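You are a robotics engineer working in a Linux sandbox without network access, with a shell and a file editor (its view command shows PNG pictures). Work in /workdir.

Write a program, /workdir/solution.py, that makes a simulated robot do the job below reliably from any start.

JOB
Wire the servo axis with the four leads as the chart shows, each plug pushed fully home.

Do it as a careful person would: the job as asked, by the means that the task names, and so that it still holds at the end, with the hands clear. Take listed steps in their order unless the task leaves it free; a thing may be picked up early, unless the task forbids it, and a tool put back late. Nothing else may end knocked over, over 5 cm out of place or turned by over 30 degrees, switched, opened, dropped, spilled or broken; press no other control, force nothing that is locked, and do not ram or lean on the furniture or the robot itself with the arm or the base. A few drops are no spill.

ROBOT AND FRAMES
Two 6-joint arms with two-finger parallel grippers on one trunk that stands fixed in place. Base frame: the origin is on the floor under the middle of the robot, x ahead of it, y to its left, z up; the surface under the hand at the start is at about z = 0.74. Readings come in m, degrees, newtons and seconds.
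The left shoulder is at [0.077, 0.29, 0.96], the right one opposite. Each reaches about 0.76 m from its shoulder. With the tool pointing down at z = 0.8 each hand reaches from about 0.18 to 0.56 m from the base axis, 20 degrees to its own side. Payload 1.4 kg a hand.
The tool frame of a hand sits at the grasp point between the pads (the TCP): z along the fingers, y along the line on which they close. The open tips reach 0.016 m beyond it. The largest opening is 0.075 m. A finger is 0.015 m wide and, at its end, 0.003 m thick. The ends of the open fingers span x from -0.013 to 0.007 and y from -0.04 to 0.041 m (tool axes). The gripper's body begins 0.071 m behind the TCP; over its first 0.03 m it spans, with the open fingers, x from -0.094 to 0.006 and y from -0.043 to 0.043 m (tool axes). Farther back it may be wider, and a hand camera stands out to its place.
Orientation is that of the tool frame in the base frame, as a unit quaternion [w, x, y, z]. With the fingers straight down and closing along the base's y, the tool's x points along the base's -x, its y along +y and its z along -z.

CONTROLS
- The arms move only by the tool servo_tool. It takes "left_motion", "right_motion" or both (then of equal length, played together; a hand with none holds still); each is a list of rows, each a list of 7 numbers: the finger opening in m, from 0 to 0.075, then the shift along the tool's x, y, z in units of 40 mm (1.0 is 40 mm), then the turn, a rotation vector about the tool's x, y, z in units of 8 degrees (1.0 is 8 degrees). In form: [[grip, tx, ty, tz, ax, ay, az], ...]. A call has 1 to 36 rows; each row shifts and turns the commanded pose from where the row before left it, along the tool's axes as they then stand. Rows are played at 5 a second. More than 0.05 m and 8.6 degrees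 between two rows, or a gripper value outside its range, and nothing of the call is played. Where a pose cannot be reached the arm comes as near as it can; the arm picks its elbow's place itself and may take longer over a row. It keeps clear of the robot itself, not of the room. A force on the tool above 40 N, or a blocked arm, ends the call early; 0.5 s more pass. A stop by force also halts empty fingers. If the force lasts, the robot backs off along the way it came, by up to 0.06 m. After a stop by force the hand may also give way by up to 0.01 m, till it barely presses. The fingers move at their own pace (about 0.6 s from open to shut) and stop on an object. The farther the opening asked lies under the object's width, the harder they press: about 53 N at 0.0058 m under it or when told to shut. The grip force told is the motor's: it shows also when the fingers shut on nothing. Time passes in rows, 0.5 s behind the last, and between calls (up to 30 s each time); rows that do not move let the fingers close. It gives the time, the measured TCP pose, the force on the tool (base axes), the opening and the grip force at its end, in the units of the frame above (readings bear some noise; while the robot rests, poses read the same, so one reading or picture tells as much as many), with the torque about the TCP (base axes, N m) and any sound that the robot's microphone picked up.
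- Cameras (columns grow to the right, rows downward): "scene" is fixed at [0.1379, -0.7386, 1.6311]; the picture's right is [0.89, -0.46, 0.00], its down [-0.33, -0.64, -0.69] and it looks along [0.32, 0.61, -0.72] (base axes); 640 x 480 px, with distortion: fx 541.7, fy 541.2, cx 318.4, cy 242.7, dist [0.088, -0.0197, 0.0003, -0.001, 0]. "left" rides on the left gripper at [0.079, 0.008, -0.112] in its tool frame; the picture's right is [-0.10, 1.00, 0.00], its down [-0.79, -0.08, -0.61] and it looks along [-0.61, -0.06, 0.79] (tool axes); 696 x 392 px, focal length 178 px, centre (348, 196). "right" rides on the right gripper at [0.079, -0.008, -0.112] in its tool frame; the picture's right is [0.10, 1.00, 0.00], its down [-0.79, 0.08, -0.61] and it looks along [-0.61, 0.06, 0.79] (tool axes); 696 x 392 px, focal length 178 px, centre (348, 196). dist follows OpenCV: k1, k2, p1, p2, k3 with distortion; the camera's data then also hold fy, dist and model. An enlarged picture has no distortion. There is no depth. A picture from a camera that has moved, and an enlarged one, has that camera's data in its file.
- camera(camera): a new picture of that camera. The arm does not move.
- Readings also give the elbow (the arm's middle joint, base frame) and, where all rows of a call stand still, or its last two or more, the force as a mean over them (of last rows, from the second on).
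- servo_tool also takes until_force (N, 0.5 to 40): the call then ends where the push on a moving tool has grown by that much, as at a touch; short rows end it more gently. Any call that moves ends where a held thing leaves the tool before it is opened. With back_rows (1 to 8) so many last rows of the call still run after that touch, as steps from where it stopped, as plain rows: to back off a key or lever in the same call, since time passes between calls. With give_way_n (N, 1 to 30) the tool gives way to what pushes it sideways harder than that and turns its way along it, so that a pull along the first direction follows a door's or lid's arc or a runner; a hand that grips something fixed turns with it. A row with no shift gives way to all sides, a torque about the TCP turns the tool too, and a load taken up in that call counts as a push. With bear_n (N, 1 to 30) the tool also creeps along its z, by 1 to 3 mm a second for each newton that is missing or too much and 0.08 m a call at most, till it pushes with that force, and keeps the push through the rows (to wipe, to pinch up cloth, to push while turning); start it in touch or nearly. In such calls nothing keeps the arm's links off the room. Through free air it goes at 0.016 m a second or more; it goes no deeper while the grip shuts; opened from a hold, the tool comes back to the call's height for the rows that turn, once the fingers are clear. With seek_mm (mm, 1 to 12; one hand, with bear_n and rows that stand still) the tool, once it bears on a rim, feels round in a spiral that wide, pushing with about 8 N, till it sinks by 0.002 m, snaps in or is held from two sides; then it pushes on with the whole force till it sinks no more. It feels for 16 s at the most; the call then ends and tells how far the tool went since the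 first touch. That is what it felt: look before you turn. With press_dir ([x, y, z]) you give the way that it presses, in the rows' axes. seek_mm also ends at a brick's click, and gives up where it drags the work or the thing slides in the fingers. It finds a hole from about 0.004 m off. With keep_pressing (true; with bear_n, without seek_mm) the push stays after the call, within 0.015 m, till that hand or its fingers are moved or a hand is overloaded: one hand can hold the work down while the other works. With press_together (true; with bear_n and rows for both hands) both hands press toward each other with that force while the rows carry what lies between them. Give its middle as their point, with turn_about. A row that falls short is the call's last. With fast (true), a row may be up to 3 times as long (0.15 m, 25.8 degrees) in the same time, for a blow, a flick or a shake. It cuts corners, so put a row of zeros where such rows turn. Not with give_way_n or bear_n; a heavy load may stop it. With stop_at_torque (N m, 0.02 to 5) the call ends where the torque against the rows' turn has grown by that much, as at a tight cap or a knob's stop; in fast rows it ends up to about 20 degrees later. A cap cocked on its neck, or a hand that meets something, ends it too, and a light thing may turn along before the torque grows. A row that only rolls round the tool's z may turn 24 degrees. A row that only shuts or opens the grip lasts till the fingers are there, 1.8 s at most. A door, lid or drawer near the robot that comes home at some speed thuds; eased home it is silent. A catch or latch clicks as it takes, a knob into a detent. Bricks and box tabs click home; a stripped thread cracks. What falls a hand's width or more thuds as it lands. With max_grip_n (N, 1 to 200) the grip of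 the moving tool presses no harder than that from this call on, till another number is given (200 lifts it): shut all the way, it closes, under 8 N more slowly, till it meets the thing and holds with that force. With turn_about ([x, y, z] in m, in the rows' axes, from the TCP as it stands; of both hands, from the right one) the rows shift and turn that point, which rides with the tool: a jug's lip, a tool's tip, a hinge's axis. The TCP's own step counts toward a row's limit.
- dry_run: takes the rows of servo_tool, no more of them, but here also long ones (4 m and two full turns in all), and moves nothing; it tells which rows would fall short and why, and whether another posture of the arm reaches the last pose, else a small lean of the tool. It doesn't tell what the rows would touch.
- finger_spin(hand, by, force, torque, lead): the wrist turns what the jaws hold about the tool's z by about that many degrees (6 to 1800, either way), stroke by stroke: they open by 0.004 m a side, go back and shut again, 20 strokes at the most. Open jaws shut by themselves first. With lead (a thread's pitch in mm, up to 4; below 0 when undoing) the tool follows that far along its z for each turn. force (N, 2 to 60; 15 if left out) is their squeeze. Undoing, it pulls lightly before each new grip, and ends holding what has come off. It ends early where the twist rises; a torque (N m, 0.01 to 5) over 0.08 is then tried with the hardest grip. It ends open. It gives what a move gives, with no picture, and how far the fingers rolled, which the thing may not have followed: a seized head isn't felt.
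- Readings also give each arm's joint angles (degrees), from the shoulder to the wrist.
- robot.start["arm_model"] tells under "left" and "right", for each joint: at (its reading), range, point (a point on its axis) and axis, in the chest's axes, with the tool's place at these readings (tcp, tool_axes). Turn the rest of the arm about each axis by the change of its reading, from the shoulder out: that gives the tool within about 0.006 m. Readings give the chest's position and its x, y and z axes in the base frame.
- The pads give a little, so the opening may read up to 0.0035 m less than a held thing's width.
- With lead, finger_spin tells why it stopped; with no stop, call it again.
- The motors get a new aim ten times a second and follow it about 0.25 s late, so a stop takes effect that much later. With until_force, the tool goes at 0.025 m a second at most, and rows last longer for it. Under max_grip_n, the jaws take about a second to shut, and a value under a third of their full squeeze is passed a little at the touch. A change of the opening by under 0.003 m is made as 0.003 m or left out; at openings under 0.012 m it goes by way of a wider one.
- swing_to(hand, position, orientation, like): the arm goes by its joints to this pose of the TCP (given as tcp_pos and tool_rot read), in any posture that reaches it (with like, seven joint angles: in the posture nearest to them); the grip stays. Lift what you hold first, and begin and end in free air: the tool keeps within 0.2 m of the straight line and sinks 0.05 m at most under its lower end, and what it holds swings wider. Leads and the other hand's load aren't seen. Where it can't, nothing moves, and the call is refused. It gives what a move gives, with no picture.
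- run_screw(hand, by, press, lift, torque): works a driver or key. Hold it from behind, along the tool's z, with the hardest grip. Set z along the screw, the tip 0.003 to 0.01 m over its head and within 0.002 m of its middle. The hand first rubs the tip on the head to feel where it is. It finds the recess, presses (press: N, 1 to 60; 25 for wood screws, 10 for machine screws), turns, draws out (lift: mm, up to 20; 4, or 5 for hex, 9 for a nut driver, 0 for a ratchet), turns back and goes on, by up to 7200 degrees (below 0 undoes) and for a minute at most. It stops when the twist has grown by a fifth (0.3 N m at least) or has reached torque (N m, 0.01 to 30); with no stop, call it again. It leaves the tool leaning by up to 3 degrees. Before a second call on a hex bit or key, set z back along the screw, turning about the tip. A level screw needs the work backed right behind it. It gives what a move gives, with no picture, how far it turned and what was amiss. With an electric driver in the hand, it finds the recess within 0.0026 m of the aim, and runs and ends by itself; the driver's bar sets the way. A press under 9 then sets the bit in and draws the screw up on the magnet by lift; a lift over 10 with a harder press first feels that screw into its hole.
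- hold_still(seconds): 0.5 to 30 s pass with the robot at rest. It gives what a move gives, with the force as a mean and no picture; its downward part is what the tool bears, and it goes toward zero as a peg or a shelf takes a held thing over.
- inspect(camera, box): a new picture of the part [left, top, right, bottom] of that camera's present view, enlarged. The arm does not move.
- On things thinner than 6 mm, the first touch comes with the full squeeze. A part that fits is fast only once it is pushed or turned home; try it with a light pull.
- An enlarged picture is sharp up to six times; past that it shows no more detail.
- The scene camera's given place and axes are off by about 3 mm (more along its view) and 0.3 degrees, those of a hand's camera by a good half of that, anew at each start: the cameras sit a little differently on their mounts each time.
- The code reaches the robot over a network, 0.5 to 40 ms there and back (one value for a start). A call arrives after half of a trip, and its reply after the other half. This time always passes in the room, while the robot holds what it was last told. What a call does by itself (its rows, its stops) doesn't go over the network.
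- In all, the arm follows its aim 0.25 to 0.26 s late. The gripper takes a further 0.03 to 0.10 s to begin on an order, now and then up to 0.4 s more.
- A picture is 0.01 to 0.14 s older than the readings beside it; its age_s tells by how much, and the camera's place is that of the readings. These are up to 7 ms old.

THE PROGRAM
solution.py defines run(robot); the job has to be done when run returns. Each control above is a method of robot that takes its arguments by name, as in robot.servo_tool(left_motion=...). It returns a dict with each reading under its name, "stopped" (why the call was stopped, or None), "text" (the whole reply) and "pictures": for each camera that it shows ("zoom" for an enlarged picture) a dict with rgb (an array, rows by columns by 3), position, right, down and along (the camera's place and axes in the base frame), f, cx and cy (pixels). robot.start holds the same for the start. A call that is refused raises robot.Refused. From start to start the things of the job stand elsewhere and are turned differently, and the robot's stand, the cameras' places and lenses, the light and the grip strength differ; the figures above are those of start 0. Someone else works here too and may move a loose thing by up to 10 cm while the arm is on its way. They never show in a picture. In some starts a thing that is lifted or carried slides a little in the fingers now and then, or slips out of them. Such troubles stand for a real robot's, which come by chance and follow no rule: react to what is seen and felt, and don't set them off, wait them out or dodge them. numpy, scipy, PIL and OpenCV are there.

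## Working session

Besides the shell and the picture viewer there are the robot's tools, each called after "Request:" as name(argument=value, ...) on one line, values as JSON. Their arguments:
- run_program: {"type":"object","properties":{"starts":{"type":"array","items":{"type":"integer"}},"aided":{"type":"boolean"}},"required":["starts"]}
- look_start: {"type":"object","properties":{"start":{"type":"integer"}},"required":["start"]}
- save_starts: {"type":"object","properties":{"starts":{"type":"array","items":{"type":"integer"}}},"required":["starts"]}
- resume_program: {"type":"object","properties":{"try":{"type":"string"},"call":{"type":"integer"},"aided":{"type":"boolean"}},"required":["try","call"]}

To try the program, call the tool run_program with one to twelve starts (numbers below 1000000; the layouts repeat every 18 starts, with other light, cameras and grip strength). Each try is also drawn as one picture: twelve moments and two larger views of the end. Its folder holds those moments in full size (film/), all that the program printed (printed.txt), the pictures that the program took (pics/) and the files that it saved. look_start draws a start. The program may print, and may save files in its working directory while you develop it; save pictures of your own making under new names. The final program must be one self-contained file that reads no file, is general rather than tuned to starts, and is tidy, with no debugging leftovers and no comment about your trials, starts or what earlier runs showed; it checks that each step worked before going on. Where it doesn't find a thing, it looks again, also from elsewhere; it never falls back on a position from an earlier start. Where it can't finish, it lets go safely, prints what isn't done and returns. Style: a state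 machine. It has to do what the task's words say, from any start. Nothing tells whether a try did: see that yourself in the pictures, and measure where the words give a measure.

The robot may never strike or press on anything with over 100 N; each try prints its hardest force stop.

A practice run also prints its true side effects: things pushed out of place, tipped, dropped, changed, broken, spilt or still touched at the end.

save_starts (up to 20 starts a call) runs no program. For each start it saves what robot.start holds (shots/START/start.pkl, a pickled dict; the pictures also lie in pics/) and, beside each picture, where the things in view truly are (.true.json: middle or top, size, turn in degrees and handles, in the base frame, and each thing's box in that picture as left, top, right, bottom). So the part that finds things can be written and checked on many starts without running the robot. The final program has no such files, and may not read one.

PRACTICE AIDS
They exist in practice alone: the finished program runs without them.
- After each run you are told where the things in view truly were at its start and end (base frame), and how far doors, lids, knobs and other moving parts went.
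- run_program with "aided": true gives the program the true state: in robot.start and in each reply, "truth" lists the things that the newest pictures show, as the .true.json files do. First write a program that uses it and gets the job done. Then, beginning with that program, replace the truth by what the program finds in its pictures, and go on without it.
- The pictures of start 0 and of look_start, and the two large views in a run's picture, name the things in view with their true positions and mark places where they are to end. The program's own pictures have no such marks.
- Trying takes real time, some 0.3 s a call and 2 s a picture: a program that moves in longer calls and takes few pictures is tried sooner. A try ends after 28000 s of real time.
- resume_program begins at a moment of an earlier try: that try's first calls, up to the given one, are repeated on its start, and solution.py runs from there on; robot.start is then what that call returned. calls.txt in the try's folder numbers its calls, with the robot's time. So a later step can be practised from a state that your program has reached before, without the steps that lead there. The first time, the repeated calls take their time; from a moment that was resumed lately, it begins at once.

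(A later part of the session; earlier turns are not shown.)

```bash
cd /workdir; cat src/70_job.py
```

```text
# ---------------------------------------------------------------- the job

# where the hand looks at the panel from to calibrate itself: place (from the row's middle, toward
# the arm's own side), heading, tilt and lean, and the place along the row that it looks at
SIGHTINGS = (((-0.12, 0.22, 0.11), -45, 35, 0, 0.08), ((-0.06, 0.26, 0.12), 0, 10, 0, 0.17),
             ((-0.14, 0.10, 0.17), 0, 18, -20, 0.06), ((-0.09, 0.10, 0.08), 0, 45, 22, 0.08),
             ((-0.10, 0.04, 0.10), 28, 25, 0, 0.09), ((-0.06, -0.06, 0.07), 0, 45, 0, -0.05))
STANDOFF = 0.025
RUN_UP = 0.015
TOUCH = 6
PECKS = 10
PUSHES = (14, 17, 20, 23, 26)
SETBACKS = 14


class Socket:
    """A socket that the chart wants a plug in; its twin takes the lead's other end."""

    def __init__(self, name, kind, arm):
        self.name, self.kind, self.arm, self.twin = name, kind, arm, None
        self.offset = pose([0, SOCKETS[name][0] * MM, 0])
        self.done = self.checked = False
        self.setbacks = self.tows = 0


class Wiring:
    """The state machine. Each state is a method that returns the next one."""

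    def __init__(self, robot):
        self.link = Link(robot)
        self.arms = [Arm(self.link, side) for side in ("left", "right")]
        self.room, self.drawing = Room(), Panel()
        self.panel, self.sockets, self.socket = None, [], None
        self.plug = self.grasp = self.held = self.mouth = self.anchor = None
        self.towing, self.laid, self.misfits = False, False, 0
        self.clutter, self.failed_grasps = [], []

    def run(self):
        state = self.survey
        while state:
            state = state()

    # ---- moving and bookkeeping

    @property
    def kind(self):
        return self.socket.kind

    @property
    def home(self):
        return self.panel @ self.socket.offset

    @property
    def row_end(self):
        return ROW_MIDDLE + self.arm.sign * ROW_HALF

    @property
    def load(self):
        return () if self.held is None else carry(inverse(self.held), self.kind.corners)

    def on_panel(self, plug):
        """Where the plug's middle is in the panel's frame."""
        return carry(inverse(self.panel) @ plug, self.kind.middle)

    def go(self, goal, **options):
        poses = route(self.room, self.arm, goal, self.load, **options)
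        return poses is not None and self.arm.play(poses, rest=1)

    def look_down(self, point, distance, heading, tilts=(0, 15, 30, 45)):
        return any(self.go(target) for target in vantage(self.room, self.arm, point, distance, heading, tilts))

    def come_down(self, target):
        """Lower the hand from above the pose into it."""
        arm = self.arm
        bias = arm.aim @ inverse(arm.tool)
        return (arm.move(bias @ raised(target, 0.022), bias @ target, pace=0.01)
                and arm.settle(target, 1.5 * MM, tries=3))

    def park(self):
        self.arm.opening = 0.04
        return any(self.go(pose([0.31, self.arm.sign * 0.46, height], tool_axes(self.arm.sign * 45 * DEG, 15 * DEG)))
                   for height in (0.94, 0.92, 0.96))

    def use(self, arm):
        if arm is not self.arm:
            self.park()
            self.arm = arm

    def setback(self, state, why):
        """Count a failed step against the socket and go on with that state, or give the socket up."""
        print(f"{self.socket.name}: {why}.")
        self.socket.setbacks += 1
        if self.socket.setbacks < SETBACKS or state in (self.let_go, self.back_off):
            return state
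        return self.choose if self.held is None else self.put_down

    # ---- looking

    def see_panel(self, at, zoom, reach):
        view = self.arm.look(at, zoom)
        return view, self.drawing.locate(view, inverse(view.camera) @ self.panel, reach, 4)

    def see_plug(self, place, expected=None):
        """The pose of the plug that lies at about that place, from a close look; None if there is none."""
        view = self.arm.look(place, np.clip(24 * np.linalg.norm(place - self.arm.camera[:3, 3]), 2.5, 6))
        return Ground(view, self.kind, self.room, place, 0.03, MM).plug(expected)

    def see_held(self):
        """Measure how the plug sits between the fingers; False if it is no longer there."""
        arm = self.arm
        if abs(arm.reading("grip_width") - self.grasp.width) > 4 * MM:
            return False
        view = arm.look(carry(arm.tool @ inverse(self.held), self.kind.middle), 6)
        seen, clarity = held_plug(view, self.kind, inverse(squared(self.held) @ arm.mount))
        if clarity > 0.38:
            self.held = inverse(arm.mount @ seen)
        return True

    def see_mouth(self, reach):
        """Measure the socket from the hand; gives where the held plug's tip is in the socket's frame, or None."""
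        view, found = self.see_panel(carry(self.arm.tool @ inverse(self.held), [0.01, 0, 0]), 3, reach)
        if not found:
            return None
        self.mouth = view.camera @ found[0] @ self.socket.offset
        return carry(inverse(self.mouth) @ self.arm.tool @ inverse(self.held), [self.kind.nose, 0, 0])

    def see_seat(self):
        """How far the plug stands out of its socket, infinite if it is gone; None if the socket was not seen."""
        verdict = None
        for heading, distance in ((0, 0.2), (20, 0.2), (-20, 0.22)):
            if self.look_down(self.home[:3, 3], distance, heading * DEG, (30, 40)):
                view, found = self.see_panel(self.home[:3, 3], 3.5, 12)
                if found:
                    self.mouth = view.camera @ found[0] @ self.socket.offset
                    proud, clarity = proud_by(view, self.kind, found[0] @ self.socket.offset)
                    if clarity > 0.38:
                        return proud
                    verdict = np.inf
        return verdict

    # ---- states: getting to know the bench

    def survey(self):
        """Find the devices and the chart, and calibrate each arm against the panel."""
        self.room.put("unseen devices", np.eye(4), (0.42, -0.8, 0.7), (1, 0.8, TABLE_Z + 0.11))
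        self.room.put("unseen chart", np.eye(4), (0.58, -0.5, 0.7), (1, 0.5, TABLE_Z + 0.29))
        for self.arm in self.arms:
            self.park()
        calibration, chart = Calibration(self.arms), None
        for arm in self.arms:
            self.use(arm)
            if not self.calibrate(calibration):
                print("Not done: the devices were not found.")
                return self.finish
            chart = chart or self.see_chart()
        if chart is None:
            print("Not done: the chart could not be read.")
            return self.finish
        self.room.drop("unseen")
        self.room.put("chart", chart[0], (-0.02, -0.23, -0.02), (0.2, 0.23, 0.32))
        self.list_sockets(chart[1])
        return self.choose

    def calibrate(self, calibration):
        arm, found = self.arm, None
        for y, height, heading in ((-0.04, 0.93, 0), (0.08, 0.96, -10), (0.2, 0.96, -25), (0.3, 0.98, -40)):
            if self.go(pose([0.35, arm.sign * y, height], tool_axes(arm.sign * heading * DEG, 45 * DEG))):
                view = arm.look(carry(arm.camera, [0, -0.4, 1]), 1.8)
                if found := self.drawing.discover(view):
                    break
        if not found:
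            return False
        table = np.stack(np.meshgrid(np.linspace(-0.1, -0.02, 20), np.linspace(-0.1, 0.2, 20), -SOCKET_HEIGHT), -1)
        grey = np.median(sample(view.rgb, view.pixels(found[0], table[:, :, 0])), axis=(0, 1))
        arm.balance = grey.mean() / grey
        self.learn(calibration, found)
        for place, heading, tilt, lean, along in SIGHTINGS:
            target = self.panel @ pose(np.multiply(place, (1, arm.sign, 1)) + (0, ROW_MIDDLE, 0),
                                       tool_axes(*np.radians([arm.sign * heading, tilt, arm.sign * lean])))
            if freedom(self.room, arm, target, arm.span) > 0 and self.go(target):
                _, found = self.see_panel(carry(self.panel, [0, ROW_MIDDLE + arm.sign * along, 0]), 2, 25)
                if found:
                    self.learn(calibration, found)
        return True

    def learn(self, calibration, found):
        calibration.add(self.arm, *found)
        self.panel = calibration.panel
        self.room.drop("unseen devices")
        for index, (left, right, front, back, top) in enumerate(CASES):
            self.room.put(f"device {index}", self.panel, np.array([front, right, -60]) * MM,
                          np.array([back, left, top]) * MM)

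    def see_chart(self):
        arm = self.arm
        for y, heading in ((0.02, 0), (0.14, -15), (-0.08, 10)):
            if self.go(self.panel @ pose([-0.08, ROW_MIDDLE + arm.sign * y, 0.24],
                                         tool_axes(arm.sign * heading * DEG, 62 * DEG))):
                if chart := find_chart(arm.look(carry(self.panel, [0.26, ROW_MIDDLE, 0.1]), 2.5)):
                    return chart
        return None

    def list_sockets(self, wiring):
        """Give each lead to the arm on its side. Leads, and the two ends of each, go from the row's middle outward."""
        def outward(name):
            return abs(SOCKETS[name][0] * MM - ROW_MIDDLE)

        for colour in sorted(wiring, key=lambda colour: max(map(outward, wiring[colour]))):
            names = sorted(wiring[colour], key=outward)
            arm = self.arms[0 if SOCKETS[names[1]][0] * MM > ROW_MIDDLE else 1]
            inner, outer = (Socket(name, KINDS[colour], arm) for name in names)
            inner.twin, outer.twin = outer, inner
            self.sockets += [inner, outer]

    def choose(self):
        """Take up the next socket. An arm fills all of its sockets, then looks at each of them once more."""
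        waiting = [socket for socket in self.sockets if not socket.checked and socket.setbacks < SETBACKS]
        if not waiting:
            return self.finish
        socket = min(waiting, key=lambda socket: (socket.arm is not self.arm, socket.done))
        self.use(socket.arm)
        self.socket, self.plug, self.laid, self.misfits, self.failed_grasps = socket, None, False, 0, []
        return self.check if socket.done else self.find

    # ---- states: fetching a plug

    def lookouts(self):
        """Places where the free plugs may lie, likeliest first, each with a heading to look from."""
        sign, end, y = self.arm.sign, self.row_end, self.socket.twin.offset[1, 3]
        beside = [(0.03, end + sign * 0.1, 70), (-0.09, end + sign * 0.14, 20), (0.17, end + sign * 0.1, 10)]
        before = [(-0.1, y + sign * 0.24, 0), (-0.08, y, 0)]
        places = before + beside if self.socket.twin.done else beside + before
        if self.laid:
            places.insert(0, (*self.on_panel(self.plug)[:2], 0))
        places += [(0.02, end + sign * 0.3, 60), (-0.17, end, 60), (-0.1, y - sign * 0.2, -30), (0.25, end + sign * 0.2, 30)]
        return [(carry(self.panel, [x, y, -SOCKET_HEIGHT]), sign * heading * DEG) for x, y, heading in places]

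    def search(self):
        """The lead's free plugs, from as many lookouts as it takes."""
        arm, plugs, self.clutter = self.arm, [], []
        arm.opening = 0.0
        for point, heading in self.lookouts():
            if not self.look_down(point, 0.3, heading):
                continue
            view = arm.look(point, 1.15)
            spots = {kind: Ground(view, kind, self.room, point, 0.25, 2 * MM).thick_spots() for kind in KINDS.values()}
            self.clutter += [place for places in spots.values() for place in places]
            for place in spots[self.kind][:8]:
                if not any(self.kind.covers(plug, place) for plug in plugs):
                    plug = self.see_plug(place)
                    if plug is not None and not any(self.kind.covers(other, carry(plug, self.kind.middle)) for other in plugs):
                        plugs.append(plug)
                if len(plugs) == (1 if self.socket.twin.done or self.laid else 2):
                    return plugs
        return plugs

    def find(self):
        """Choose a plug of the lead, and a way to take it.

        The far plug goes in first, so that the lead trails outward and does not cross itself. Before that the
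        near one is towed to the front, or it would be dragged against the end of the row.
        """
        plugs = sorted(self.search(), key=lambda plug: self.on_panel(plug)[0])
        errands = [(plug, False) for plug in plugs[::-1]]
        if plugs and not self.socket.twin.done and not self.laid and self.socket.tows < 3:
            errands.insert(0 if self.on_panel(plugs[0])[0] > -0.05 else 1, (plugs[0], True))
        self.plug = None
        for self.plug, self.towing in errands:
            self.grasp = self.plan_grasp() if len(self.failed_grasps) < 3 else None
            if self.grasp:
                return self.reach
        return self.setback(self.drag, "no plug to take hold of")

    def plan_grasp(self):
        frame, on_side = upright(self.plug, self.kind)
        for index, place in enumerate(self.clutter):
            if not self.kind.covers(self.plug, place):
                self.room.put(f"loose {index}", pose(place), [-6 * MM] * 3, [6 * MM] * 3)
        grasps = [grasp for grasp in Grasp.all(self.kind, on_side) if grasp.manner not in self.failed_grasps]
        grasp = best_grasp(self.room, self.arm, frame, grasps)
        self.room.drop("loose")
        return grasp

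    def missed(self, state, why):
        self.failed_grasps.append(self.grasp.manner)
        return self.setback(state, why)

    def reach(self):
        """Bring the open fingers round the plug, following it if it has been moved."""
        arm, kind = self.arm, self.kind
        for _ in range(4):
            arm.opening, frame = self.grasp.opening, upright(self.plug, kind)[0]
            hover, place = raised(frame @ self.grasp.tool, HOVER), carry(frame, kind.middle)
            blind = self.room.hides((hover @ arm.mount)[:3, 3], carry(frame, [-kind.length, 0, 0]))
            if not (self.look_down(place, 0.22, heading_of(frame)) if blind else self.hover(hover)):
                return self.missed(self.find, "no way to the plug")
            seen = self.see_plug(place, self.plug)
            if seen is None:
                self.laid = False
                return self.missed(self.find, "the plug is not where it was")
            self.plug, (moved, on_side) = seen, upright(seen, kind)
            (distance, angle), target = gap(moved, frame), moved @ self.grasp.tool
            if (on_side != self.grasp.on_side or distance > 0.02 or angle > 20 * DEG
                    or freedom(self.room, arm, target, arm.opening) <= 0):
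                self.grasp = self.plan_grasp()
                if self.grasp is None:
                    return self.setback(self.drag, "no room for the fingers")
            elif blind or (distance < 0.008 and angle < 10 * DEG):
                if (not blind or self.hover(raised(target, HOVER))) and self.come_down(target):
                    return self.grip
                return self.missed(self.let_go, "the fingers did not get down")
        return self.missed(self.find, "the plug's place stays unsure")

    def hover(self, goal):
        return self.go(goal, lowest=TRAVEL_Z if gap(self.arm.aim, goal)[0] > 0.025 else 0)

    def grip(self):
        """Close the fingers, lift the plug and see how it is held."""
        arm = self.arm
        if abs(arm.grip(0.0) - self.grasp.width) > 3.5 * MM:
            return self.missed(self.let_go, "the fingers did not close on the plug alone")
        self.held, self.laid = self.grasp.held, False
        if not (arm.move(raised(arm.aim, HOVER), pace=0.012) and self.see_held()):
            return self.missed(self.let_go, "the plug did not come up")
        self.failed_grasps = []
        return self.put_down if self.towing else self.draw_out

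    def let_go(self):
        """Open the fingers and take them up and away."""
        arm, self.held = self.arm, None
        arm.grip(self.grasp.opening)
        arm.move(raised(arm.aim, HOVER), pace=0.012)
        return self.find if self.socket.setbacks < SETBACKS else self.choose

    def draw_out(self):
        """Take the plug to the free table before the devices, round the end of their row."""
        arm, sign = self.arm, self.arm.sign
        plug = arm.tool @ inverse(self.held)
        x, y, _ = self.on_panel(plug)
        if x > -0.03 and sign * (y - self.row_end) > 0:
            y = self.row_end + sign * max(sign * (y - self.row_end), 0.06)
            goals = (self.panel @ pose([-0.06, y, 0.02], level(heading)) @ self.held
                     for heading in (heading_of(plug) / 2, heading_of(plug), 0))
            goal = next((goal for goal in goals if freedom(self.room, arm, goal, arm.span) > 0), None)
            if goal is not None and not self.go(goal, pace=0.02, lowest=0):
                return self.setback(self.put_down, "the lead did not follow")
        return self.carry_over if self.can_plug() else self.put_down

    def resting_place(self):
        """Where in the panel's frame, and with what heading, the plug is best laid down."""
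        sign, y = self.arm.sign, self.socket.offset[1, 3]
        if self.towing:
            return -0.15, self.row_end + sign * 0.17, sign * 90 * DEG
        if self.socket.twin.done:
            return -0.09, self.socket.twin.offset[1, 3] + sign * 0.15, sign * 30 * DEG
        return -0.08, y + sign * 0.12, sign * 15 * DEG

    def put_down(self):
        """Lay the plug flat on the free table, where it can be taken again from behind."""
        arm, kind = self.arm, self.kind
        if not self.see_held():
            return self.let_go
        again, best = Grasp(kind, False, 46), self.resting_place()
        choices = np.stack(np.meshgrid((0, -0.02, 0.02, 0.04), np.arange(-0.12, 0.13, 0.04), np.radians(np.arange(-120, 91, 30)),
                                       np.radians((55, -55) if self.grasp.on_side else (0, 15, -15))), -1).reshape(-1, 4)
        for choice in sorted(choices, key=lambda choice: np.sum(np.abs(choice) / (0.02, 0.05, 40 * DEG, 10 * DEG))):
            x, y, heading = best + choice[:3] * (1, 1, arm.sign)
            flat = self.panel @ pose([x, y, kind.height / 2 - SOCKET_HEIGHT], level(heading))
            goal = flat @ pose(axes=level(0, 0, choice[3])) @ self.held
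            corners = carry(goal, np.r_[self.load, [[0, side * self.grasp.opening / 2, 0.016] for side in (-1, 1)]])
            goal = raised(goal, TABLE_Z + 1.5 * MM - corners[:, 2].min())
            if (freedom(self.room, arm, goal, self.grasp.opening) > 0.3
                    and (self.towing or freedom(self.room, arm, flat @ again.tool, again.opening) > 0.8)):
                if self.go(raised(goal, 0.025), pace=0.025, lowest=TRAVEL_Z - 0.04):
                    arm.move(raised(arm.aim, goal[2, 3] - arm.tool[2, 3]), pace=0.008)
                    self.plug, self.laid = flat, not self.towing
                    self.socket.tows += self.towing
                    break
                if arm.reading("grip_width") < self.grasp.width / 2:
                    break
        return self.let_go

    def drag(self):
        """Pinch the cable near a plug that cannot be taken, and draw it out into the open."""
        return self.find

    # ---- states: plugging in

    def can_plug(self):
        """Whether the hand, as it holds the plug, has room to push it home."""
        seated = self.home @ self.held
        return not self.grasp.on_side and all(
            freedom(self.room, self.arm, pose(-back * self.panel[:3, 0]) @ seated, self.grasp.parting) > 0
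            for back in (0, STANDOFF))

    def carry_over(self):
        """Bring the plug before its socket."""
        goal = self.home @ pose([-self.kind.nose - STANDOFF, 0, 0]) @ self.held
        if not self.go(goal, pace=0.02, lowest=TRAVEL_Z - 0.02):
            return self.setback(self.put_down, "the plug did not get to the socket")
        return self.align

    def hand_for(self, tip):
        """The tool's pose that holds the plug straight with its tip at that place in the socket's frame."""
        return self.mouth @ pose(np.subtract(tip, [self.kind.nose, 0, 0])) @ self.held

    def pressing(self, forces):
        """Rows that press the plug, where it is, with these forces in the socket's axes."""
        forces = [self.mouth[:3, :3] @ (force if np.ndim(force) else [force, 0, 0]) for force in forces]
        return self.arm.pressing(self.anchor, forces, carry(self.anchor @ inverse(self.held), [0, 0, 0]))

    def peck(self, anchor):
        """Run the plug up to the pose in one even move, lean on it lightly, and see where its tip is."""
        arm, axis = self.arm, self.mouth[:3, 0]
        rows = [arm.aim] if self.anchor is None else self.pressing([TOUCH / 2, 0])
        self.anchor = anchor
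        start = pose(-RUN_UP * axis) @ anchor
        rows += line(rows[-1], start, pace=0.008) + line(start, anchor, pace=0.003)
        arm.play(rows + self.pressing(TOUCH * np.array([0, 0.25, 0.5, 0.75, 1, 1, 1])))
        return self.see_mouth(6)

    def align(self):
        """Look at the plug in the hand and at the socket before it."""
        if not self.see_held():
            return self.setback(self.let_go, "the plug has slipped out")
        if self.misfits >= 2 or self.socket.setbacks >= SETBACKS:
            self.misfits = 0
            return self.put_down
        if not self.can_plug():
            return self.setback(self.put_down, "the plug has slid in the fingers")
        if self.see_mouth(15) is None:
            return self.setback(self.put_down, "the socket cannot be made out")
        return self.enter

    def enter(self):
        """Touch the panel above the socket to learn its depth, then try for the mouth till the nose sinks in."""
        self.anchor, aim = None, np.array([2 * MM, 0, 9 * MM])
        tip = self.peck(self.hand_for(aim))
        if tip is None or abs(tip[0]) > 6 * MM:
            return self.setback(self.back_off, "the panel is not where it was seen")
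        sight = carry(self.held @ self.arm.mount, [0, 0, 0])
        self.held = pose(tip[0] * sight / sight[0]) @ self.held
        tip -= tip[0] * sight / sight[0]
        spots = grid(2, *[np.arange(-4, 4.1, 0.5)] * 2) * MM
        odds = 1 / (1 + (spots[:, 1] / (0.8 * MM)) ** 2 + (spots[:, 2] / (1.3 * MM)) ** 2) ** 2
        for attempt in range(PECKS):
            step = (aim - tip) * (0, 1, 1) * (0.6 if attempt else 1) + spots[np.argmax(odds)] - aim
            aim = spots[np.argmax(odds)]
            tip = self.peck(pose(self.mouth[:3, :3] @ step) @ self.anchor)
            if tip is None:
                break
            if tip[0] > 1.3 * MM:
                self.anchor = self.hand_for(tip * (1, 0.5, 0.5))
                return self.push
            odds *= 1 - 0.8 * np.exp(-np.sum((spots - tip)[:, 1:] ** 2, axis=1) / (1.2 * MM) ** 2)
        return self.setback(self.back_off, "the nose did not go in")

    def push(self):
        """Push harder and harder, wiggling the plug so that it does not bind, till it snaps home."""
        for force in PUSHES:
            ramp = list(np.arange(TOUCH + 3, force, 3.5))
            wiggle = [(force, 1.5 * np.cos(angle), 2.5 * np.sin(angle)) for angle in np.arange(12) * 60 * DEG]
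            self.arm.play(self.pressing(ramp + [force] * 2 + wiggle + [force] + ramp[::-1] + [TOUCH] * 2))
            snapped = self.link.readings.get("heard")
            tip = self.see_mouth(8)
            if tip is None:
                break
            self.anchor = self.hand_for(tip * (1, 0.3, 0.3))
            if snapped:
                return self.release
        return self.setback(self.back_off, "the plug did not snap home")

    def back_off(self):
        """Draw the plug back from the panel for another try."""
        self.misfits += 1
        self.arm.play(self.pressing([TOUCH / 2, 0, -3, -6, -9, -9, -9, -6]))
        self.arm.move(self.hand_for([-STANDOFF, 0, 0]), pace=0.012)
        return self.align

    def release(self):
        """Open the fingers and draw them back and up."""
        arm, kind = self.arm, self.kind
        arm.play(self.pressing([TOUCH, 10, 12, 12, 12, 8, 4, 2, 1]))
        arm.grip(self.grasp.parting)
        self.held = None
        arm.move(pose(-0.02 * self.panel[:3, 0]) @ raised(self.anchor, 0.05), pace=0.01)
        half = np.array([kind.width, kind.height]) / 2 + MM
        self.room.put(self.socket.name, self.home, (-kind.length - 0.01, *-half), (0, *half))
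        self.socket.done = True
        for socket in self.sockets:
            socket.checked &= socket.arm is not arm
        return self.check

    def check(self):
        """Look whether the plug sits right against the panel."""
        proud = self.see_seat()
        if proud is None:
            return self.setback(self.check, "the socket cannot be made out")
        if proud < 2 * MM:
            self.socket.checked = True
            return self.choose
        self.room.drop(self.socket.name)
        self.socket.done = False
        if proud > self.kind.nose + 2 * MM:
            return self.setback(self.choose, "the plug has come out")
        self.plug = self.mouth @ pose([-proud, 0, 0])
        return self.setback(self.regrip, "the plug is not fully home")

    def regrip(self):
        """Take hold again of a plug that stands out of its socket."""
        arm, self.grasp, self.towing = self.arm, Grasp(self.kind, False, 46, play=10), False
        arm.opening, target = self.grasp.opening, self.plug @ self.grasp.tool
        if (not (self.hover(raised(target, HOVER)) and self.come_down(target))
                or abs(arm.grip(0.0) - self.grasp.width) > 3.5 * MM):
            return self.setback(self.let_go, "the fingers did not close on the plug")
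        self.held = self.grasp.held
        self.see_held()
        self.anchor = arm.tool
        return self.push

    def finish(self):
        """Take the hands away and say what is not done."""
        self.park()
        for socket in self.sockets:
            if not socket.checked:
                print(f"Not done: the {socket.kind.name} lead was not seen home in {socket.name}.")
        return None


def run(robot):
    Wiring(robot).run()
```

```bash
cd /workdir; cat src/10_geometry.py src/20_view.py src/45_room.py
```

```text
import cv2
import numpy as np
from PIL import Image, ImageDraw, ImageFont
from scipy.optimize import least_squares
from scipy.spatial import ConvexHull
from scipy.spatial.distance import cdist
from scipy.spatial.transform import Rotation

MM = 0.001
DEG = np.pi / 180
TABLE_Z = 0.74


# ---------------------------------------------------------------- geometry

def turn(vector):
    return cv2.Rodrigues(np.asarray(vector, float))[0]


def turn_vector(matrix):
    return Rotation.from_matrix(matrix[:3, :3]).as_rotvec()


def pose(place=(0, 0, 0), axes=np.eye(3)):
    result = np.eye(4)
    result[:3, :3], result[:3, 3] = axes, place
    return result


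def inverse(frame):
    return pose(-frame[:3, :3].T @ frame[:3, 3], frame[:3, :3].T)


def rigid(frame):
    """The pose without the rounding errors that repeated products leave in its axes."""
    return pose(frame[:3, 3], turn(turn_vector(frame)))


def carry(frame, points):
    return np.asarray(points, float) @ frame[:3, :3].T + frame[:3, 3]


def level(heading, pitch=0.0, roll=0.0):
    """Axes with x along the heading, raised by pitch and rolled about itself."""
    return turn([0, 0, heading]) @ turn([0, -pitch, 0]) @ turn([roll, 0, 0])


def heading_of(frame):
    return np.arctan2(frame[1, 0], frame[0, 0])


def wrap(angle):
    return (angle + np.pi) % (2 * np.pi) - np.pi


def tool_axes(heading, tilt=0.0, lean=0.0):
    """Fingers down, tilted toward the heading and leaning sideways; the camera is behind them."""
    return level(heading, 0, lean) @ turn([0, -tilt, 0]) @ np.diag([-1.0, 1.0, -1.0])


def gap(first, second):
    """Distance and angle between two poses."""
    return (np.linalg.norm(first[:3, 3] - second[:3, 3]),
            np.linalg.norm(turn_vector(first[:3, :3].T @ second[:3, :3])))


def blend(first, second, share):
    spin = turn_vector(first[:3, :3].T @ second[:3, :3])
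    return pose(first[:3, 3] + share * (second[:3, 3] - first[:3, 3]), first[:3, :3] @ turn(share * spin))


def raised(frame, height):
    return pose([0, 0, height]) @ frame


def grid(*ranges):
    """Every combination of the ranges' values, one a row."""
    return np.stack(np.meshgrid(*ranges), -1).reshape(-1, len(ranges))


def line(origin, *waypoints, pace):
    """Poses along straight lines through the waypoints, at most pace metres apart."""
    poses = []
    for target in waypoints:
        distance, angle = gap(origin, target)
        count = max(1, int(np.ceil(max(distance / pace, angle / min(7.5 * DEG, 5 * pace)))))
        poses += [blend(origin, target, (i + 1) / count) for i in range(count)]
        origin = target
    return poses


class Kinematics:
    """Forward and inverse kinematics of one arm. Joint angles are as the motors read them."""

    STIFFNESS = np.array([80, 80, 80, 10.5, 9, 10])

    def __init__(self, model, chest):
        self.used = [i for i, (low, high) in enumerate(model["range"]) if high > low]
        self.zero = np.radians(model["at"])[self.used]
        self.low, self.high = np.radians(model["range"])[self.used].T
        self.points = carry(chest, model["point"])[self.used]
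        axes = np.array(model["axis"])[self.used] @ chest[:3, :3].T
        self.axes = axes / np.linalg.norm(axes, axis=1, keepdims=True)
        tool = Rotation.from_matrix(np.array(model["tool_axes"]).T).as_matrix()
        self.tool = chest @ pose(model["tcp"], tool)
        self.offsets, self.footing = np.zeros(len(self.used)), np.eye(4)

    def chain(self, angles, frame):
        points, axes = [], []
        for point, axis, change in zip(self.points, self.axes, angles - self.zero):
            points.append(frame[:3, :3] @ point + frame[:3, 3])
            axes.append(frame[:3, :3] @ axis)
            spin = turn(axis * change)
            frame = frame @ pose(point - spin @ point, spin)
        return frame @ self.tool, np.array(points), np.array(axes)

    def forward(self, angles):
        """The tool's true pose, and each joint's point and axis."""
        return self.chain(angles + self.offsets, self.footing)

    def shift(self, angles, change):
        """The motion of the tool that goes with that change of the joints."""
        return self.forward(angles + change)[0] @ inverse(self.forward(angles)[0])

    def misreading(self, angles):
        """What turns a true pose of the tool into the one that the motors read."""
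        return self.chain(angles, np.eye(4))[0] @ inverse(self.forward(angles)[0])

    def lead(self, angles, force, at):
        """How far the soft joints must be aimed ahead to press with that force at that point."""
        _, points, axes = self.forward(angles)
        return np.sum(axes * np.cross(at - points, force), axis=1) / self.STIFFNESS

    def solve(self, target, angles):
        """Joint angles for the tool pose, starting from the given ones, or None."""
        for _ in range(30):
            tool, points, axes = self.forward(angles)
            error = np.r_[target[:3, 3] - tool[:3, 3],
                          0.2 * cv2.Rodrigues(target[:3, :3] @ tool[:3, :3].T)[0].ravel()]
            if np.linalg.norm(error) < 0.3 * MM:
                return angles
            jacobian = np.c_[np.cross(axes, tool[:3, 3] - points), 0.2 * axes].T
            step = np.linalg.solve(jacobian.T @ jacobian + 1e-4 * np.eye(len(angles)), jacobian.T @ error)
            angles = np.clip(angles + step * min(1.0, 0.4 / np.abs(step).max()), self.low, self.high)
        return None

    def posture(self, target):
        """Joint angles for the tool pose, wherever the arm stands now, or None."""
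        bearing, known = (np.arctan2(*(point - self.points[0])[1::-1]) for point in (target[:3, 3], self.points[3]))
        base = self.zero[0] + self.axes[0, 2] * wrap(bearing - known)
        return self.solve(target, np.r_[base, np.radians([30, 90, 50, 90, 0])])

    def margin(self, angles):
        """How far the posture is from the nearest joint stop and from a stretched or folded elbow."""
        return min(np.min(angles - self.low), np.min(self.high - angles), angles[2] - 12 * DEG, 165 * DEG - angles[2])


# ---------------------------------------------------------------- pictures and pose fitting

class View:
    """One undistorted picture. Poses of things in it are given in the camera's frame."""

    def __init__(self, picture, balance=np.ones(3)):
        self.rgb = picture["rgb"].astype(np.float32) * balance.astype(np.float32)
        self.f = picture["f"]
        self.centre = np.array([picture["cx"], picture["cy"]]) - 0.5
        self.size = np.array(self.rgb.shape[1::-1])
        axes = np.c_[picture["right"], picture["down"], picture["along"]]
        self.camera = pose(picture["position"], Rotation.from_matrix(axes).as_matrix())
        self.grey = cv2.cvtColor(self.rgb, cv2.COLOR_RGB2GRAY)

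    def pixels(self, frame, points):
        seen = carry(frame, points)
        return self.f * seen[..., :2] / np.maximum(seen[..., 2:], 0.01) + self.centre

    def holds(self, pixels, border=0):
        return np.all((pixels >= border) & (pixels <= self.size - 1 - border), axis=-1)

    def ray(self, pixel):
        flat = (np.asarray(pixel) - self.centre) / self.f
        return np.concatenate([flat, np.ones_like(flat[..., :1])], axis=-1)

    def on_level(self, pixels, height):
        """Where the pixels' rays meet the level plane at that height, in the base frame."""
        rays = self.ray(pixels) @ self.camera[:3, :3].T
        return self.camera[:3, 3] + rays * (height - self.camera[2, 3]) / np.minimum(rays[..., 2:], -0.02)


def sample(image, pixels):
    pixels = pixels.astype(np.float32)
    return cv2.remap(image, pixels[..., 0], pixels[..., 1], cv2.INTER_LINEAR, borderMode=cv2.BORDER_REPLICATE)


def peak_shift(before, at, after):
    """Where the parabola through three values peaks, from the middle one."""
    return np.clip(0.5 * (before - after) / np.minimum(before + after - 2 * at, -1e-9), -0.5, 0.5)


def fit_pose(view, frame, points, targets, normals, weights, scale, prior):
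    """Move the frame till its points meet the targets along the normals; outliers count little.

    prior is (pose, six standard deviations along and about that pose's axes). Gives the frame
    and the points' misses in pixels.
    """
    expected, spread = rigid(prior[0]), prior[1]
    offset = inverse(expected) @ frame
    drift = np.r_[offset[:3, 3], turn_vector(offset)]
    for _ in range(8):
        seen = carry(frame, points)
        miss = np.sum(normals * (view.pixels(frame, points) - targets), axis=1)
        slope = np.c_[normals, -np.sum(normals * seen[:, :2], axis=1) / seen[:, 2]]
        slope = slope * (view.f / seen[:, 2:]) @ expected[:3, :3]
        jacobian = np.c_[slope, np.cross(points @ turn(drift[3:]).T, slope)]
        trust = weights / (scale ** 2 + miss ** 2) / (1 + (miss / (3 * scale)) ** 2)
        drift -= np.linalg.solve(jacobian.T @ (jacobian * trust[:, None]) + np.diag(spread ** -2.0),
                                 jacobian.T @ (trust * miss) + drift / spread ** 2)
        frame = expected @ pose(drift[:3], turn(drift[3:]))
    return frame, np.sum(normals * (view.pixels(frame, points) - targets), axis=1)


def spread_of(millimetres, degrees):
    return np.r_[np.broadcast_to(millimetres, 3) * MM, np.broadcast_to(degrees, 3) * DEG]


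# ---------------------------------------------------------------- the room

def hand_balls(opening):
    """The gripper and its camera as balls in the tool frame; the radii allow for the pose's errors."""
    balls = [(x, y, z, 0) for x in np.linspace(-94, 6, 5) for y in (-43, -20, 20, 43) for z in (-62, -101)]
    balls += [(-44, 0, -130, 30), (20, 0, -122, 10), (50, 0, -122, 10), (88, -8, -124, 18), (88, 8, -124, 18)]
    for z in (16, 8, 0, -10, -20, -33, -47, -60):
        front, thickness = np.interp(z, (-47, 16), (-94, -6)), np.interp(z, (-55, 16), (24, 3))
        balls += [(x, side * (opening / 2 / MM + y), z, 0) for x in np.linspace(front, 6.5, 2 + int(-front // 25))
                  for y in (0, thickness) for side in (-1, 1)]
    balls = np.array(balls) * MM
    return balls[:, :3], balls[:, 3] + 1.5 * MM + 0.04 * np.linalg.norm(balls[:, :3] - [0, 0, 0.016], axis=1)


class Room:
    """The table, and the boxes that the hands keep clear of."""

    def __init__(self):
        self.boxes, self.hands = {}, {}
        self.put("robot's deck", np.eye(4), (-0.3, -0.6, 0.5), (0.15, 0.6, 0.88))
        self.put("robot's trunk", np.eye(4), (-0.3, -0.4, 0.5), (0.12, 0.4, 1.7))

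    def put(self, name, frame, low, high):
        self.boxes[name] = inverse(frame), np.add(high, low) / 2, np.subtract(high, low) / 2

    def drop(self, prefix):
        self.boxes = {name: value for name, value in self.boxes.items() if not name.startswith(prefix)}

    def distances(self, points):
        """How far each point is outside the nearest box."""
        frames, middles, halves = (np.array(values) for values in zip(*self.boxes.values()))
        local = points @ frames[:, :3, :3].transpose(0, 2, 1) + (frames[:, :3, 3] - middles)[:, None]
        beyond = np.abs(local) - halves[:, None]
        return np.min(np.linalg.norm(np.maximum(beyond, 0), axis=2) + np.minimum(beyond.max(axis=2), 0), axis=0)

    def clearance(self, tool, opening, load=()):
        """How far the hand and the points that it carries are from the boxes, and the hand from the table."""
        if opening not in self.hands:
            self.hands[opening] = hand_balls(opening)
        centres, radii = self.hands[opening]
        points = carry(tool, centres)
        above = np.where(centres[:, 2] > -0.025, 1.0, points[:, 2] - TABLE_Z)
        least = np.min(np.minimum(self.distances(points), above) - radii)
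        return min(least, self.distances(carry(tool, load)).min() - 3 * MM) if len(load) else least

    def wrist_clearance(self, kinematics, angles):
        joints = kinematics.forward(angles)[1]
        return self.distances(np.r_[joints[3:], [0.7 * joints[3] + 0.3 * joints[2]]]).min() - 0.055

    def hides(self, eye, points):
        """Which of the points the boxes hide from the eye."""
        hidden = np.zeros(np.shape(points)[:-1], bool)
        for frame, middle, half in self.boxes.values():
            start, rate = carry(frame, eye) - middle, (points - eye) @ frame[:3, :3].T + 1e-12
            near, far = (-start - np.sign(rate) * half) / rate, (-start + np.sign(rate) * half) / rate
            hidden |= np.maximum(near.max(axis=-1), 0) < np.minimum(far.min(axis=-1), 1)
        return hidden
```

```bash
cd /workdir; cat src/40_plug.py
```

```text
# ---------------------------------------------------------------- the plugs
# A plug's frame has x along its nose, y across its width and z up, with the origin in the
# shoulder that lies against the panel once it is home. Sizes are in millimetres.

def box(begin, end, width, height, rounding=0.0):
    corners = np.array([(x, a * (width / 2 - rounding), b * (height / 2 - rounding))
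                        for x in (begin + rounding, end - rounding) for a in (-1, 1) for b in (-1, 1)])
    if rounding:
        octant = np.array([(a, b, 4 - a - b) for a in range(5) for b in range(5 - a)], float)
        octant *= rounding / np.linalg.norm(octant, axis=1, keepdims=True)
        corners = np.concatenate([corner + octant * np.sign(corner - corners.mean(0)) for corner in corners])
    return corners * MM


def lathe(*rings):
    """A round part from its rings, each as its place along x and its diameter."""
    around = np.linspace(0, 2 * np.pi, 32, endpoint=False)
    return np.concatenate([np.c_[np.full(32, x), d / 2 * np.cos(around), d / 2 * np.sin(around)]
                           for x, d in rings]) * MM


class Part:
    """A convex piece of a plug; look is "colour", "black" or "plain"."""

    def __init__(self, points, look):
        self.points, self.look = points, look
        self.planes = np.unique(ConvexHull(points).equations.round(6), axis=0)

    def hides(self, eye, points, grown):
        """Which points the part, grown by that much, hides from the eye."""
        start = self.planes[:, :3] @ eye + self.planes[:, 3] - grown
        rate = (points - eye) @ self.planes[:, :3].T
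        with np.errstate(divide="ignore", invalid="ignore"):
            crossing = -start / rate
        enters = np.where(rate < 0, crossing, 0).max(axis=1)
        leaves = np.where(rate > 0, crossing, 1).min(axis=1)
        return enters < leaves


class Kind:
    """The shape and colour of one lead's plugs."""

    def __init__(self, name, hues, tint, body, nose, *trim, is_round=False):
        self.name, self.hues, self.tint, self.is_round = name, hues, np.array(tint, np.float32), is_round
        self.width, self.height = np.ptp(body.points[:, 1:], axis=0)
        self.length, self.nose = -body.points[:, 0].min(), nose.points[:, 0].max()
        self.middle = np.array([-self.length / 2, 0, 0])
        rear = -self.length / MM
        self.parts = [body, nose, Part(lathe((rear, 8.2), (rear - 10.2, 5.6)), "black"), *trim]
        self.corners = box(rear, self.nose / MM, self.width / MM, self.height / MM)
        face = body.points[body.points[:, 0] < 0.7 * MM - self.length] * (0, 1, 1)
        self.rims = [Part(np.concatenate([face - [self.length + x, 0, 0] for x in (0, 0.1 * MM)]), "colour"),
                     Part(lathe((rear - 10.2, 5.6), (rear - 10.3, 5.6)), "black")]
        self.cable = Part(lathe((rear - 10.2, 4), (rear - 22, 4)), "colour")

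    def covers(self, plug, place):
        """Whether the place lies on a plug with that pose, as seen from above."""
        x, y, _ = carry(inverse(upright(plug, self)[0]), place)
        return -self.length - 8 * MM < x < self.nose + 5 * MM and abs(y) < self.width / 2 + 3 * MM

    def mask(self, view):
        """Where the picture has this lead's colour."""
        hue, saturation, value = cv2.split(cv2.cvtColor(view.rgb, cv2.COLOR_RGB2HSV))
        low, high = self.hues
        vivid = (saturation > np.interp(value, (215, 245), (0.34, 0.22))) & (saturation * value > 22)
        coloured = ((hue - low) % 360 < high - low) & vivid
        return cv2.morphologyEx(coloured.astype(np.uint8), cv2.MORPH_CLOSE, np.ones((3, 3)))


KINDS = {kind.name: kind for kind in (
    Kind("red", (-20, 11), (1, -0.5, -0.5),
         Part(box(-28, 0, 22, 16, 2), "colour"), Part(box(0, 9.5, 16, 8.3), "colour")),
    Kind("green", (100, 165), (-0.6, 1, -0.4),
         Part(box(-28, 0, 15, 15, 2), "colour"), Part(box(0, 12.5, 12, 8.2), "plain")),
    Kind("yellow", (39, 68), (0.5, 0.5, -1),
         Part(box(-32, 0, 26, 15, 2), "colour"), Part(box(0, 8.5, 15, 5.7), "plain")),
    Kind("orange", (12, 38), (1, -0.2, -0.8),
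         Part(lathe((-34, 14), (-23.8, 20), (-8.8, 20)), "colour"), Part(lathe((0, 11.8), (11.5, 11.8)), "plain"),
         Part(lathe((-8.8, 20.2), (-0.4, 20.2)), "plain"), is_round=True),
)}


def outline_points(view, frame, kind, *more):
    """Points on the visible outlines of a plug's parts, their outward normals in the picture, and their parts."""
    eye = inverse(frame)[:3, 3]
    points, normals, owners = [], [], []
    for index, part in enumerate([*kind.parts, *more]):
        pixels = view.pixels(frame, part.points)
        ring = cv2.convexHull(pixels.astype(np.float32), returnPoints=False).ravel()
        after = np.roll(ring, -1)
        edges = pixels[after] - pixels[ring]
        lengths = np.maximum(np.hypot(*edges.T), 1e-9)
        ends = np.cumsum(lengths)
        stations = np.arange(0.5, ends[-1], max(2.0, view.f / np.linalg.norm(eye) * 0.7 * MM))
        on = np.searchsorted(ends, stations)
        share = ((ends[on] - stations) / lengths[on])[:, None]
        found = share * part.points[ring[on]] + (1 - share) * part.points[after[on]]
        outward = edges[on][:, ::-1] * (1, -1) / lengths[on, None]
        outward *= np.sign(np.sum(outward * (pixels[ring[on]] - pixels.mean(0)), axis=1))[:, None]
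        nearer = found + 0.6 * MM * (eye - found) / np.linalg.norm(eye)
        free = np.ones(len(found), bool)
        for other in kind.parts:
            if other is not part:
                free &= ~other.hides(eye, nearer, 0.1 * MM)
        points.append(found[free])
        normals.append(outward[free])
        owners.append(np.full(free.sum(), index))
    return np.concatenate(points), np.concatenate(normals), np.concatenate(owners)


def find_edges(view, frame, kind, reach):
    """Look across the plug's outline for the picture's edges, up to reach pixels to either side.

    Gives the outline's points, normals and parts, the edges' pixels and how clear each edge is (0 to 1).
    """
    points, normals, owners = outline_points(view, frame, kind)
    pixels = view.pixels(frame, points)
    inside = view.holds(pixels, 3)
    points, normals, owners, pixels = points[inside], normals[inside], owners[inside], pixels[inside]
    if len(points) == 0:
        return points, normals, owners, pixels, np.zeros(0)
    steps = np.arange(-int(reach) - 4, int(reach) + 5)
    lines = pixels[:, None] + steps[:, None] * normals[:, None]
    along = (normals[:, ::-1] * (1, -1))[:, None]
    rgb = sum(sample(view.rgb, lines + side * along) for side in (-1, 0, 1)) / 3
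    rgb = cv2.GaussianBlur(rgb, (5, 1), 0.9)
    outer, inner = rgb[:, 3:-1] + rgb[:, 4:], rgb[:, 1:-3] + rgb[:, :-4]
    total = (outer + inner).mean(axis=2) + 40
    tinted = (inner - outer) @ kind.tint / total
    darker = (outer - inner).max(axis=2) / total * (inner.max(axis=2) < 1.1 * inner.min(axis=2) + 60)
    changed = np.abs((outer - inner).mean(axis=2)) / total
    looks = np.array([part.look for part in kind.parts])[owners][:, None]
    strength = np.where(looks == "colour", tinted, np.where(looks == "black", darker, changed))
    offsets = steps[2:-2]
    peaks = (strength[:, 1:-1] >= strength[:, :-2]) & (strength[:, 1:-1] >= strength[:, 2:])
    best = 1 + np.argmax(peaks * strength[:, 1:-1] / (1 + (offsets[1:-1] / reach) ** 2), axis=1)
    rows = np.arange(len(points))
    height = strength[rows, best]
    found = offsets[best] + peak_shift(strength[rows, best - 1], height, strength[rows, best + 1])
    clear = np.clip((height - 0.03) / 0.15, 0, 1) * peaks[rows, best - 1]
    return points, normals, owners, pixels + found[:, None] * normals, clear


def track_plug(view, frame, kind, prior, reach):
    """Fit the plug to the picture from a pose that is up to reach metres off.

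    Gives the pose, and for the body and the nose the share of its visible outline that lies on an edge.
    """
    sharpness = view.f / frame[2, 3]
    last = max(1.5, 0.5 * MM * sharpness)
    for search in np.r_[np.geomspace(max(reach * sharpness, last), last, 5), last]:
        points, normals, owners, targets, clear = find_edges(view, frame, kind, search)
        if np.sum(owners == 0) < 8:
            return frame, 0.0, 0.0
        plain = np.array([part.look == "plain" for part in kind.parts])[owners]
        weights = clear * np.where(plain, 0.5 if search < 1.5 * MM * sharpness else 0.1, 1.0) / 4
        frame, miss = fit_pose(view, frame, points, targets, normals, weights, max(search / 4, 0.5), prior)
    borne = np.clip(3 * clear, 0, 1) * (np.abs(miss) < last)
    return frame, borne[owners == 0].mean(), (borne[owners == 1].sum() + 4) / (np.sum(owners == 1) + 8)


class Ground:
    """A square of the table as a picture shows it: where it has a lead's colour, is dark, or can be seen at all."""

    GAINS = {"colour": (2, -0.5, -1), "black": (-0.5, 2.5, -1), "plain": (-1, 0, 0), "around": (-0.4, 0, 0)}
    STENCIL = 52 * MM

    def __init__(self, view, kind, room, centre, reach, step):
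        self.view, self.kind, self.step, self.eye = view, kind, step, view.camera[:3, 3]
        self.border = round(self.STENCIL / step)
        offsets = step * np.arange(-round(reach / step) - self.border, round(reach / step) + self.border + 1)
        height = max(centre[2], TABLE_Z + kind.height / 2)
        self.spots = np.stack(np.meshgrid(centre[0] + offsets, centre[1] + offsets, height), -1)[:, :, 0]
        pixels = view.pixels(inverse(view.camera), self.spots)
        seen = view.holds(pixels) & ~room.hides(self.eye, self.spots) & (np.abs(self.spots[..., 0] - 0.54) < 0.34)
        own, brightness = sample(kind.mask(view), pixels) * seen, sample(view.rgb.max(axis=2), pixels)
        usual = np.percentile(brightness[own > 0], 70) if own.any() else 0
        gleam = brightness > max(0.95 * usual, 1.1 * np.median(brightness))
        own = np.maximum(own, gleam * cv2.morphologyEx(own, cv2.MORPH_CLOSE, self.disc(7 * MM)))
        dark = seen * (brightness < 0.4 * usual)
        self.maps = np.dstack([own, dark, seen]).astype(np.float32)

    def disc(self, diameter):
        return cv2.getStructuringElement(cv2.MORPH_ELLIPSE, (2 * round(diameter / self.step / 2) + 1,) * 2)

    def thick_spots(self):
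        """Places where the colour is too thick to be a cable alone, the thickest first."""
        disc = self.disc(12 * MM).astype(np.float32)
        density = cv2.filter2D(self.maps[..., 0], -1, disc / disc.sum())
        density += 0.3 * cv2.GaussianBlur(self.maps[..., 0], (0, 0), 7 * MM / self.step)
        found = []
        while density.max() > 0.85:
            found.append(self.spots[np.unravel_index(density.argmax(), density.shape)])
            density[np.linalg.norm(self.spots - found[-1], axis=2) < 14 * MM] = 0
        return found

    def cable_spots(self):
        """Level frames along the thin, clear stretches of the colour."""
        own = self.maps[..., 0] > 0
        depth = cv2.distanceTransform(own.astype(np.uint8), cv2.DIST_L2, 5)
        ridge = self.spots[own & (depth >= cv2.dilate(depth, np.ones((3, 3))))]
        coloured, frames = self.spots[own], []
        for spot in ridge:
            if all(np.linalg.norm(spot - frame[:3, 3]) > 8 * MM for frame in frames):
                near = coloured[np.linalg.norm(coloured - spot, axis=1) < 12 * MM, :2] - spot[:2]
                squares, axes = np.linalg.eigh(near.T @ near / len(near))
                if squares[0] < (2.2 * MM) ** 2 and squares[1] > (5.5 * MM) ** 2:
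                    frames.append(pose(spot, level(np.arctan2(axes[1, 1], axes[0, 1]))))
        return frames

    def cells(self, points):
        """The columns and rows in which the picture shows those points."""
        rays = points - self.eye
        flat = self.eye + rays * (self.spots[0, 0, 2] - self.eye[2]) / np.minimum(rays[..., 2:], -0.01)
        return (flat - self.spots[0, 0])[..., :2] / self.step

    def stencil(self, plug):
        """The gain of each map round a plug with that pose, scaled so that a perfect match gives about 1."""
        corner = self.cells(carry(plug, self.kind.middle)) - self.border
        parts, eye = self.kind.parts + [self.kind.cable], carry(inverse(plug), self.eye)
        labels = np.zeros((2 * self.border + 1,) * 2, np.uint8)
        for index in np.argsort([-abs(eye[0] - part.points[:, 0].mean()) for part in parts]):
            hull = cv2.convexHull(np.round(8 * (self.cells(carry(plug, parts[index].points)) - corner)).astype(np.int32))
            cv2.fillConvexPoly(labels, hull, int(index) + 2, shift=3)
        labels[(cv2.dilate(labels, self.disc(10 * MM)) > 0) & (cv2.dilate(labels, self.disc(2 * MM)) == 0)] = 1
        gains = np.array([(0, 0, 0), self.GAINS["around"], *(self.GAINS[part.look] for part in parts)], np.float32)[labels]
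        return gains / np.float32(np.sum(gains[..., 0] > 0) + np.sum(gains[..., 1] > 0))

    def likeness(self, plug):
        middle = tuple(map(float, self.cells(carry(plug, self.kind.middle))))
        return np.sum(self.stencil(plug) * cv2.getRectSubPix(self.maps, (2 * self.border + 1,) * 2, middle))

    def likely(self, attitudes, count):
        """The few poses with these attitudes that cover the colours best."""
        spots = self.spots[self.border:-self.border, self.border:-self.border]
        centre = spots.mean(axis=(0, 1))
        remote = 0.3 * np.linalg.norm(spots - centre, axis=2) / 0.05
        found = []
        for axes in attitudes:
            plug = pose(centre, axes) @ pose(-self.kind.middle)
            scores = cv2.matchTemplate(self.maps, self.stencil(plug), cv2.TM_CCORR) - remote
            best = np.unravel_index(scores.argmax(), scores.shape)
            found.append((scores[best], pose(spots[best] - centre) @ plug))
        chosen = []
        for _, plug in sorted(found, key=lambda entry: -entry[0]):
            if len(chosen) < count and all(gap(plug, other)[0] > 0.012 or gap(plug, other)[1] > 25 * DEG for other in chosen):
                chosen.append(plug)
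        return chosen

    def plug(self, expected=None):
        """The pose of the plug that lies about the middle of the square, or None.

        An expected attitude is tried first. Most plugs lie flat, so other attitudes have to fit clearly better.
        """
        def all_round(pitches, rolls):
            return [level(*np.radians([heading, pitch, roll])) for heading in range(0, 360, 12) for pitch in pitches
                    for roll in rolls if roll == 0 or not self.kind.is_round]

        rounds = [(all_round([0], [0]), 0.0), (all_round([0], [90]), 0.06),
                  (all_round([-25, 25], [0, 90]) + all_round([0], [-40, 40]), 0.15)]
        if expected is not None:
            rounds.insert(0, ([level(heading * DEG) @ expected[:3, :3] for heading in (-8, 0, 8)], -0.12))
        camera, best, support, found = self.view.camera, 1.4, 0.0, None
        for attitudes, handicap in rounds:
            if handicap > 0.1 and support > 0.85:
                break
            for guess in self.likely(attitudes, 3):
                guess = inverse(camera) @ guess
                frame, body, nose = track_plug(self.view, guess, self.kind, (guess, spread_of(6, 10)), 4 * MM)
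                score = self.likeness(camera @ frame) + body + 0.4 * nose - handicap
                if score > best:
                    best, support, found = score, body, camera @ frame
        self.score = best
        return found


class Edges:
    """How clearly the picture changes across a direction: in any way, and away from a lead's colour."""

    def __init__(self, view, tint, blur):
        smooth = np.log(cv2.GaussianBlur(view.rgb, (0, 0), blur) + 12)
        down, right = (blur * np.gradient(smooth, axis=axis) for axis in (0, 1))
        self.tensor = np.dstack([(a * b).sum(axis=2) for a, b in ((right, right), (right, down), (down, down))])
        self.fading = -np.dstack([right @ tint, down @ tint])

    def across(self, pixels, normals, coloured):
        """How clear an edge lies at each point of an outline; from -0.2 to 1."""
        xx, xy, yy = np.moveaxis(sample(self.tensor, pixels), -1, 0)
        x, y = normals.T
        square = np.maximum(xx * x * x + 2 * xy * x * y + yy * y * y, 0)
        change = np.maximum(np.sqrt(square) - np.sqrt(np.maximum(xx + yy - square, 0)), 0)
        fading = np.sum(sample(self.fading, pixels) * normals, axis=-1)
        change, fading = change / (change + 0.06), np.maximum(fading / (np.abs(fading) + 0.02), -0.2)
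        return np.where(coloured, 0.3 * change + 0.7 * fading, change)


def held_plug(view, kind, expected):
    """The pose in the view of the plug between the fingers, and how clearly it shows (0 to 1).

    It may have slid along the pads or turned about the grip; less often it is wedged askew.
    """
    def frame_at(shift, angles):
        return expected @ pose(kind.middle + shift, level(*angles)) @ pose(-kind.middle)

    # blur in mm; then steps, and their number to either side, for x, y, z in mm and yaw, pitch, roll in degrees
    stages = ((0.4, (3, 0.6, 0.6, 5, 4, 0), (2, 1, 16, 2, 8, 0)), (0.3, (2, 0.4, 0.4, 2.5, 2, 4), (1, 2, 2, 1, 1, 3)),
              (0.17, (1, 0.2, 0.2, 1, 1, 1.3), (3, 3, 5, 2, 3, 1)))
    best, sharpness = np.zeros(6), view.f / expected[2, 3]
    count = len(outline_points(view, expected, kind)[0])
    for blur, steps, halves in stages:
        edges, found = Edges(view, kind.tint, blur * MM * sharpness), []
        ranges = [middle + step * np.arange(-half, half + 1)
                  for middle, step, half in zip(best, np.multiply(steps, spread_of(1, 1)), halves)]
        shifts = grid(*ranges[:3])
        for angles in grid(*ranges[3:5], [0] if kind.is_round else ranges[5]):
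            frame = frame_at(best[:3], angles)
            points, normals, owners = outline_points(view, frame, kind, *kind.rims)
            apart = cdist(*[view.pixels(frame, points)] * 2) > 1.2 * MM * sharpness
            single = np.all(apart | (owners[:, None] <= owners), axis=1)
            pixels = view.pixels(expected, carry(inverse(expected) @ frame, points[single]) + (shifts - best[:3])[:, None])
            clear = edges.across(pixels, normals[single], owners[single] == 0)
            slid = (shifts[:, 0] / 0.004) ** 2 + (shifts[:, 2] / 0.003) ** 2 + (angles[1] / (5 * DEG)) ** 2
            askew = np.sum((angles[::2] / (2 * DEG)) ** 2)
            scores = (clear - 0.25).sum(axis=1) / count - 0.035 * np.log1p(slid) - 0.02 * np.log1p(askew)
            index = np.argmax(scores)
            found.append((scores[index], clear[index].mean(), *shifts[index], *angles))
        clarity, best = max(found)[1], np.array(max(found)[2:])
    return frame_at(best[:3], best[3:]), clarity


def proud_by(view, kind, home):
    """How far a plug stands out of the socket that has that pose in the view, and how clearly it shows."""
    edges = Edges(view, kind.tint, 0.3 * MM * view.f / home[2, 3])
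    points, normals, owners = outline_points(view, home, kind)
    points, normals, owners = (values[owners != 1] for values in (points, normals, owners))
    shifts = grid(np.arange(-12, 1.1, 0.25), np.arange(-1, 1.1, 0.25), 0) * MM
    clear = edges.across(view.pixels(home, points + shifts[:, None]), normals, owners == 0).mean(axis=1)
    return -shifts[clear.argmax(), 0], clear.max()


def upright(plug, kind):
    """The plug's frame, rolled by quarter turns so that z points up, and whether the plug lies on its side."""
    roll = np.arctan2(plug[2, 1], plug[2, 2])
    if kind.is_round:
        return plug @ pose(axes=level(0, 0, -roll)), False
    quarters = round(roll / (90 * DEG))
    return plug @ pose(axes=level(0, 0, -quarters * 90 * DEG)), quarters % 2 == 1
```

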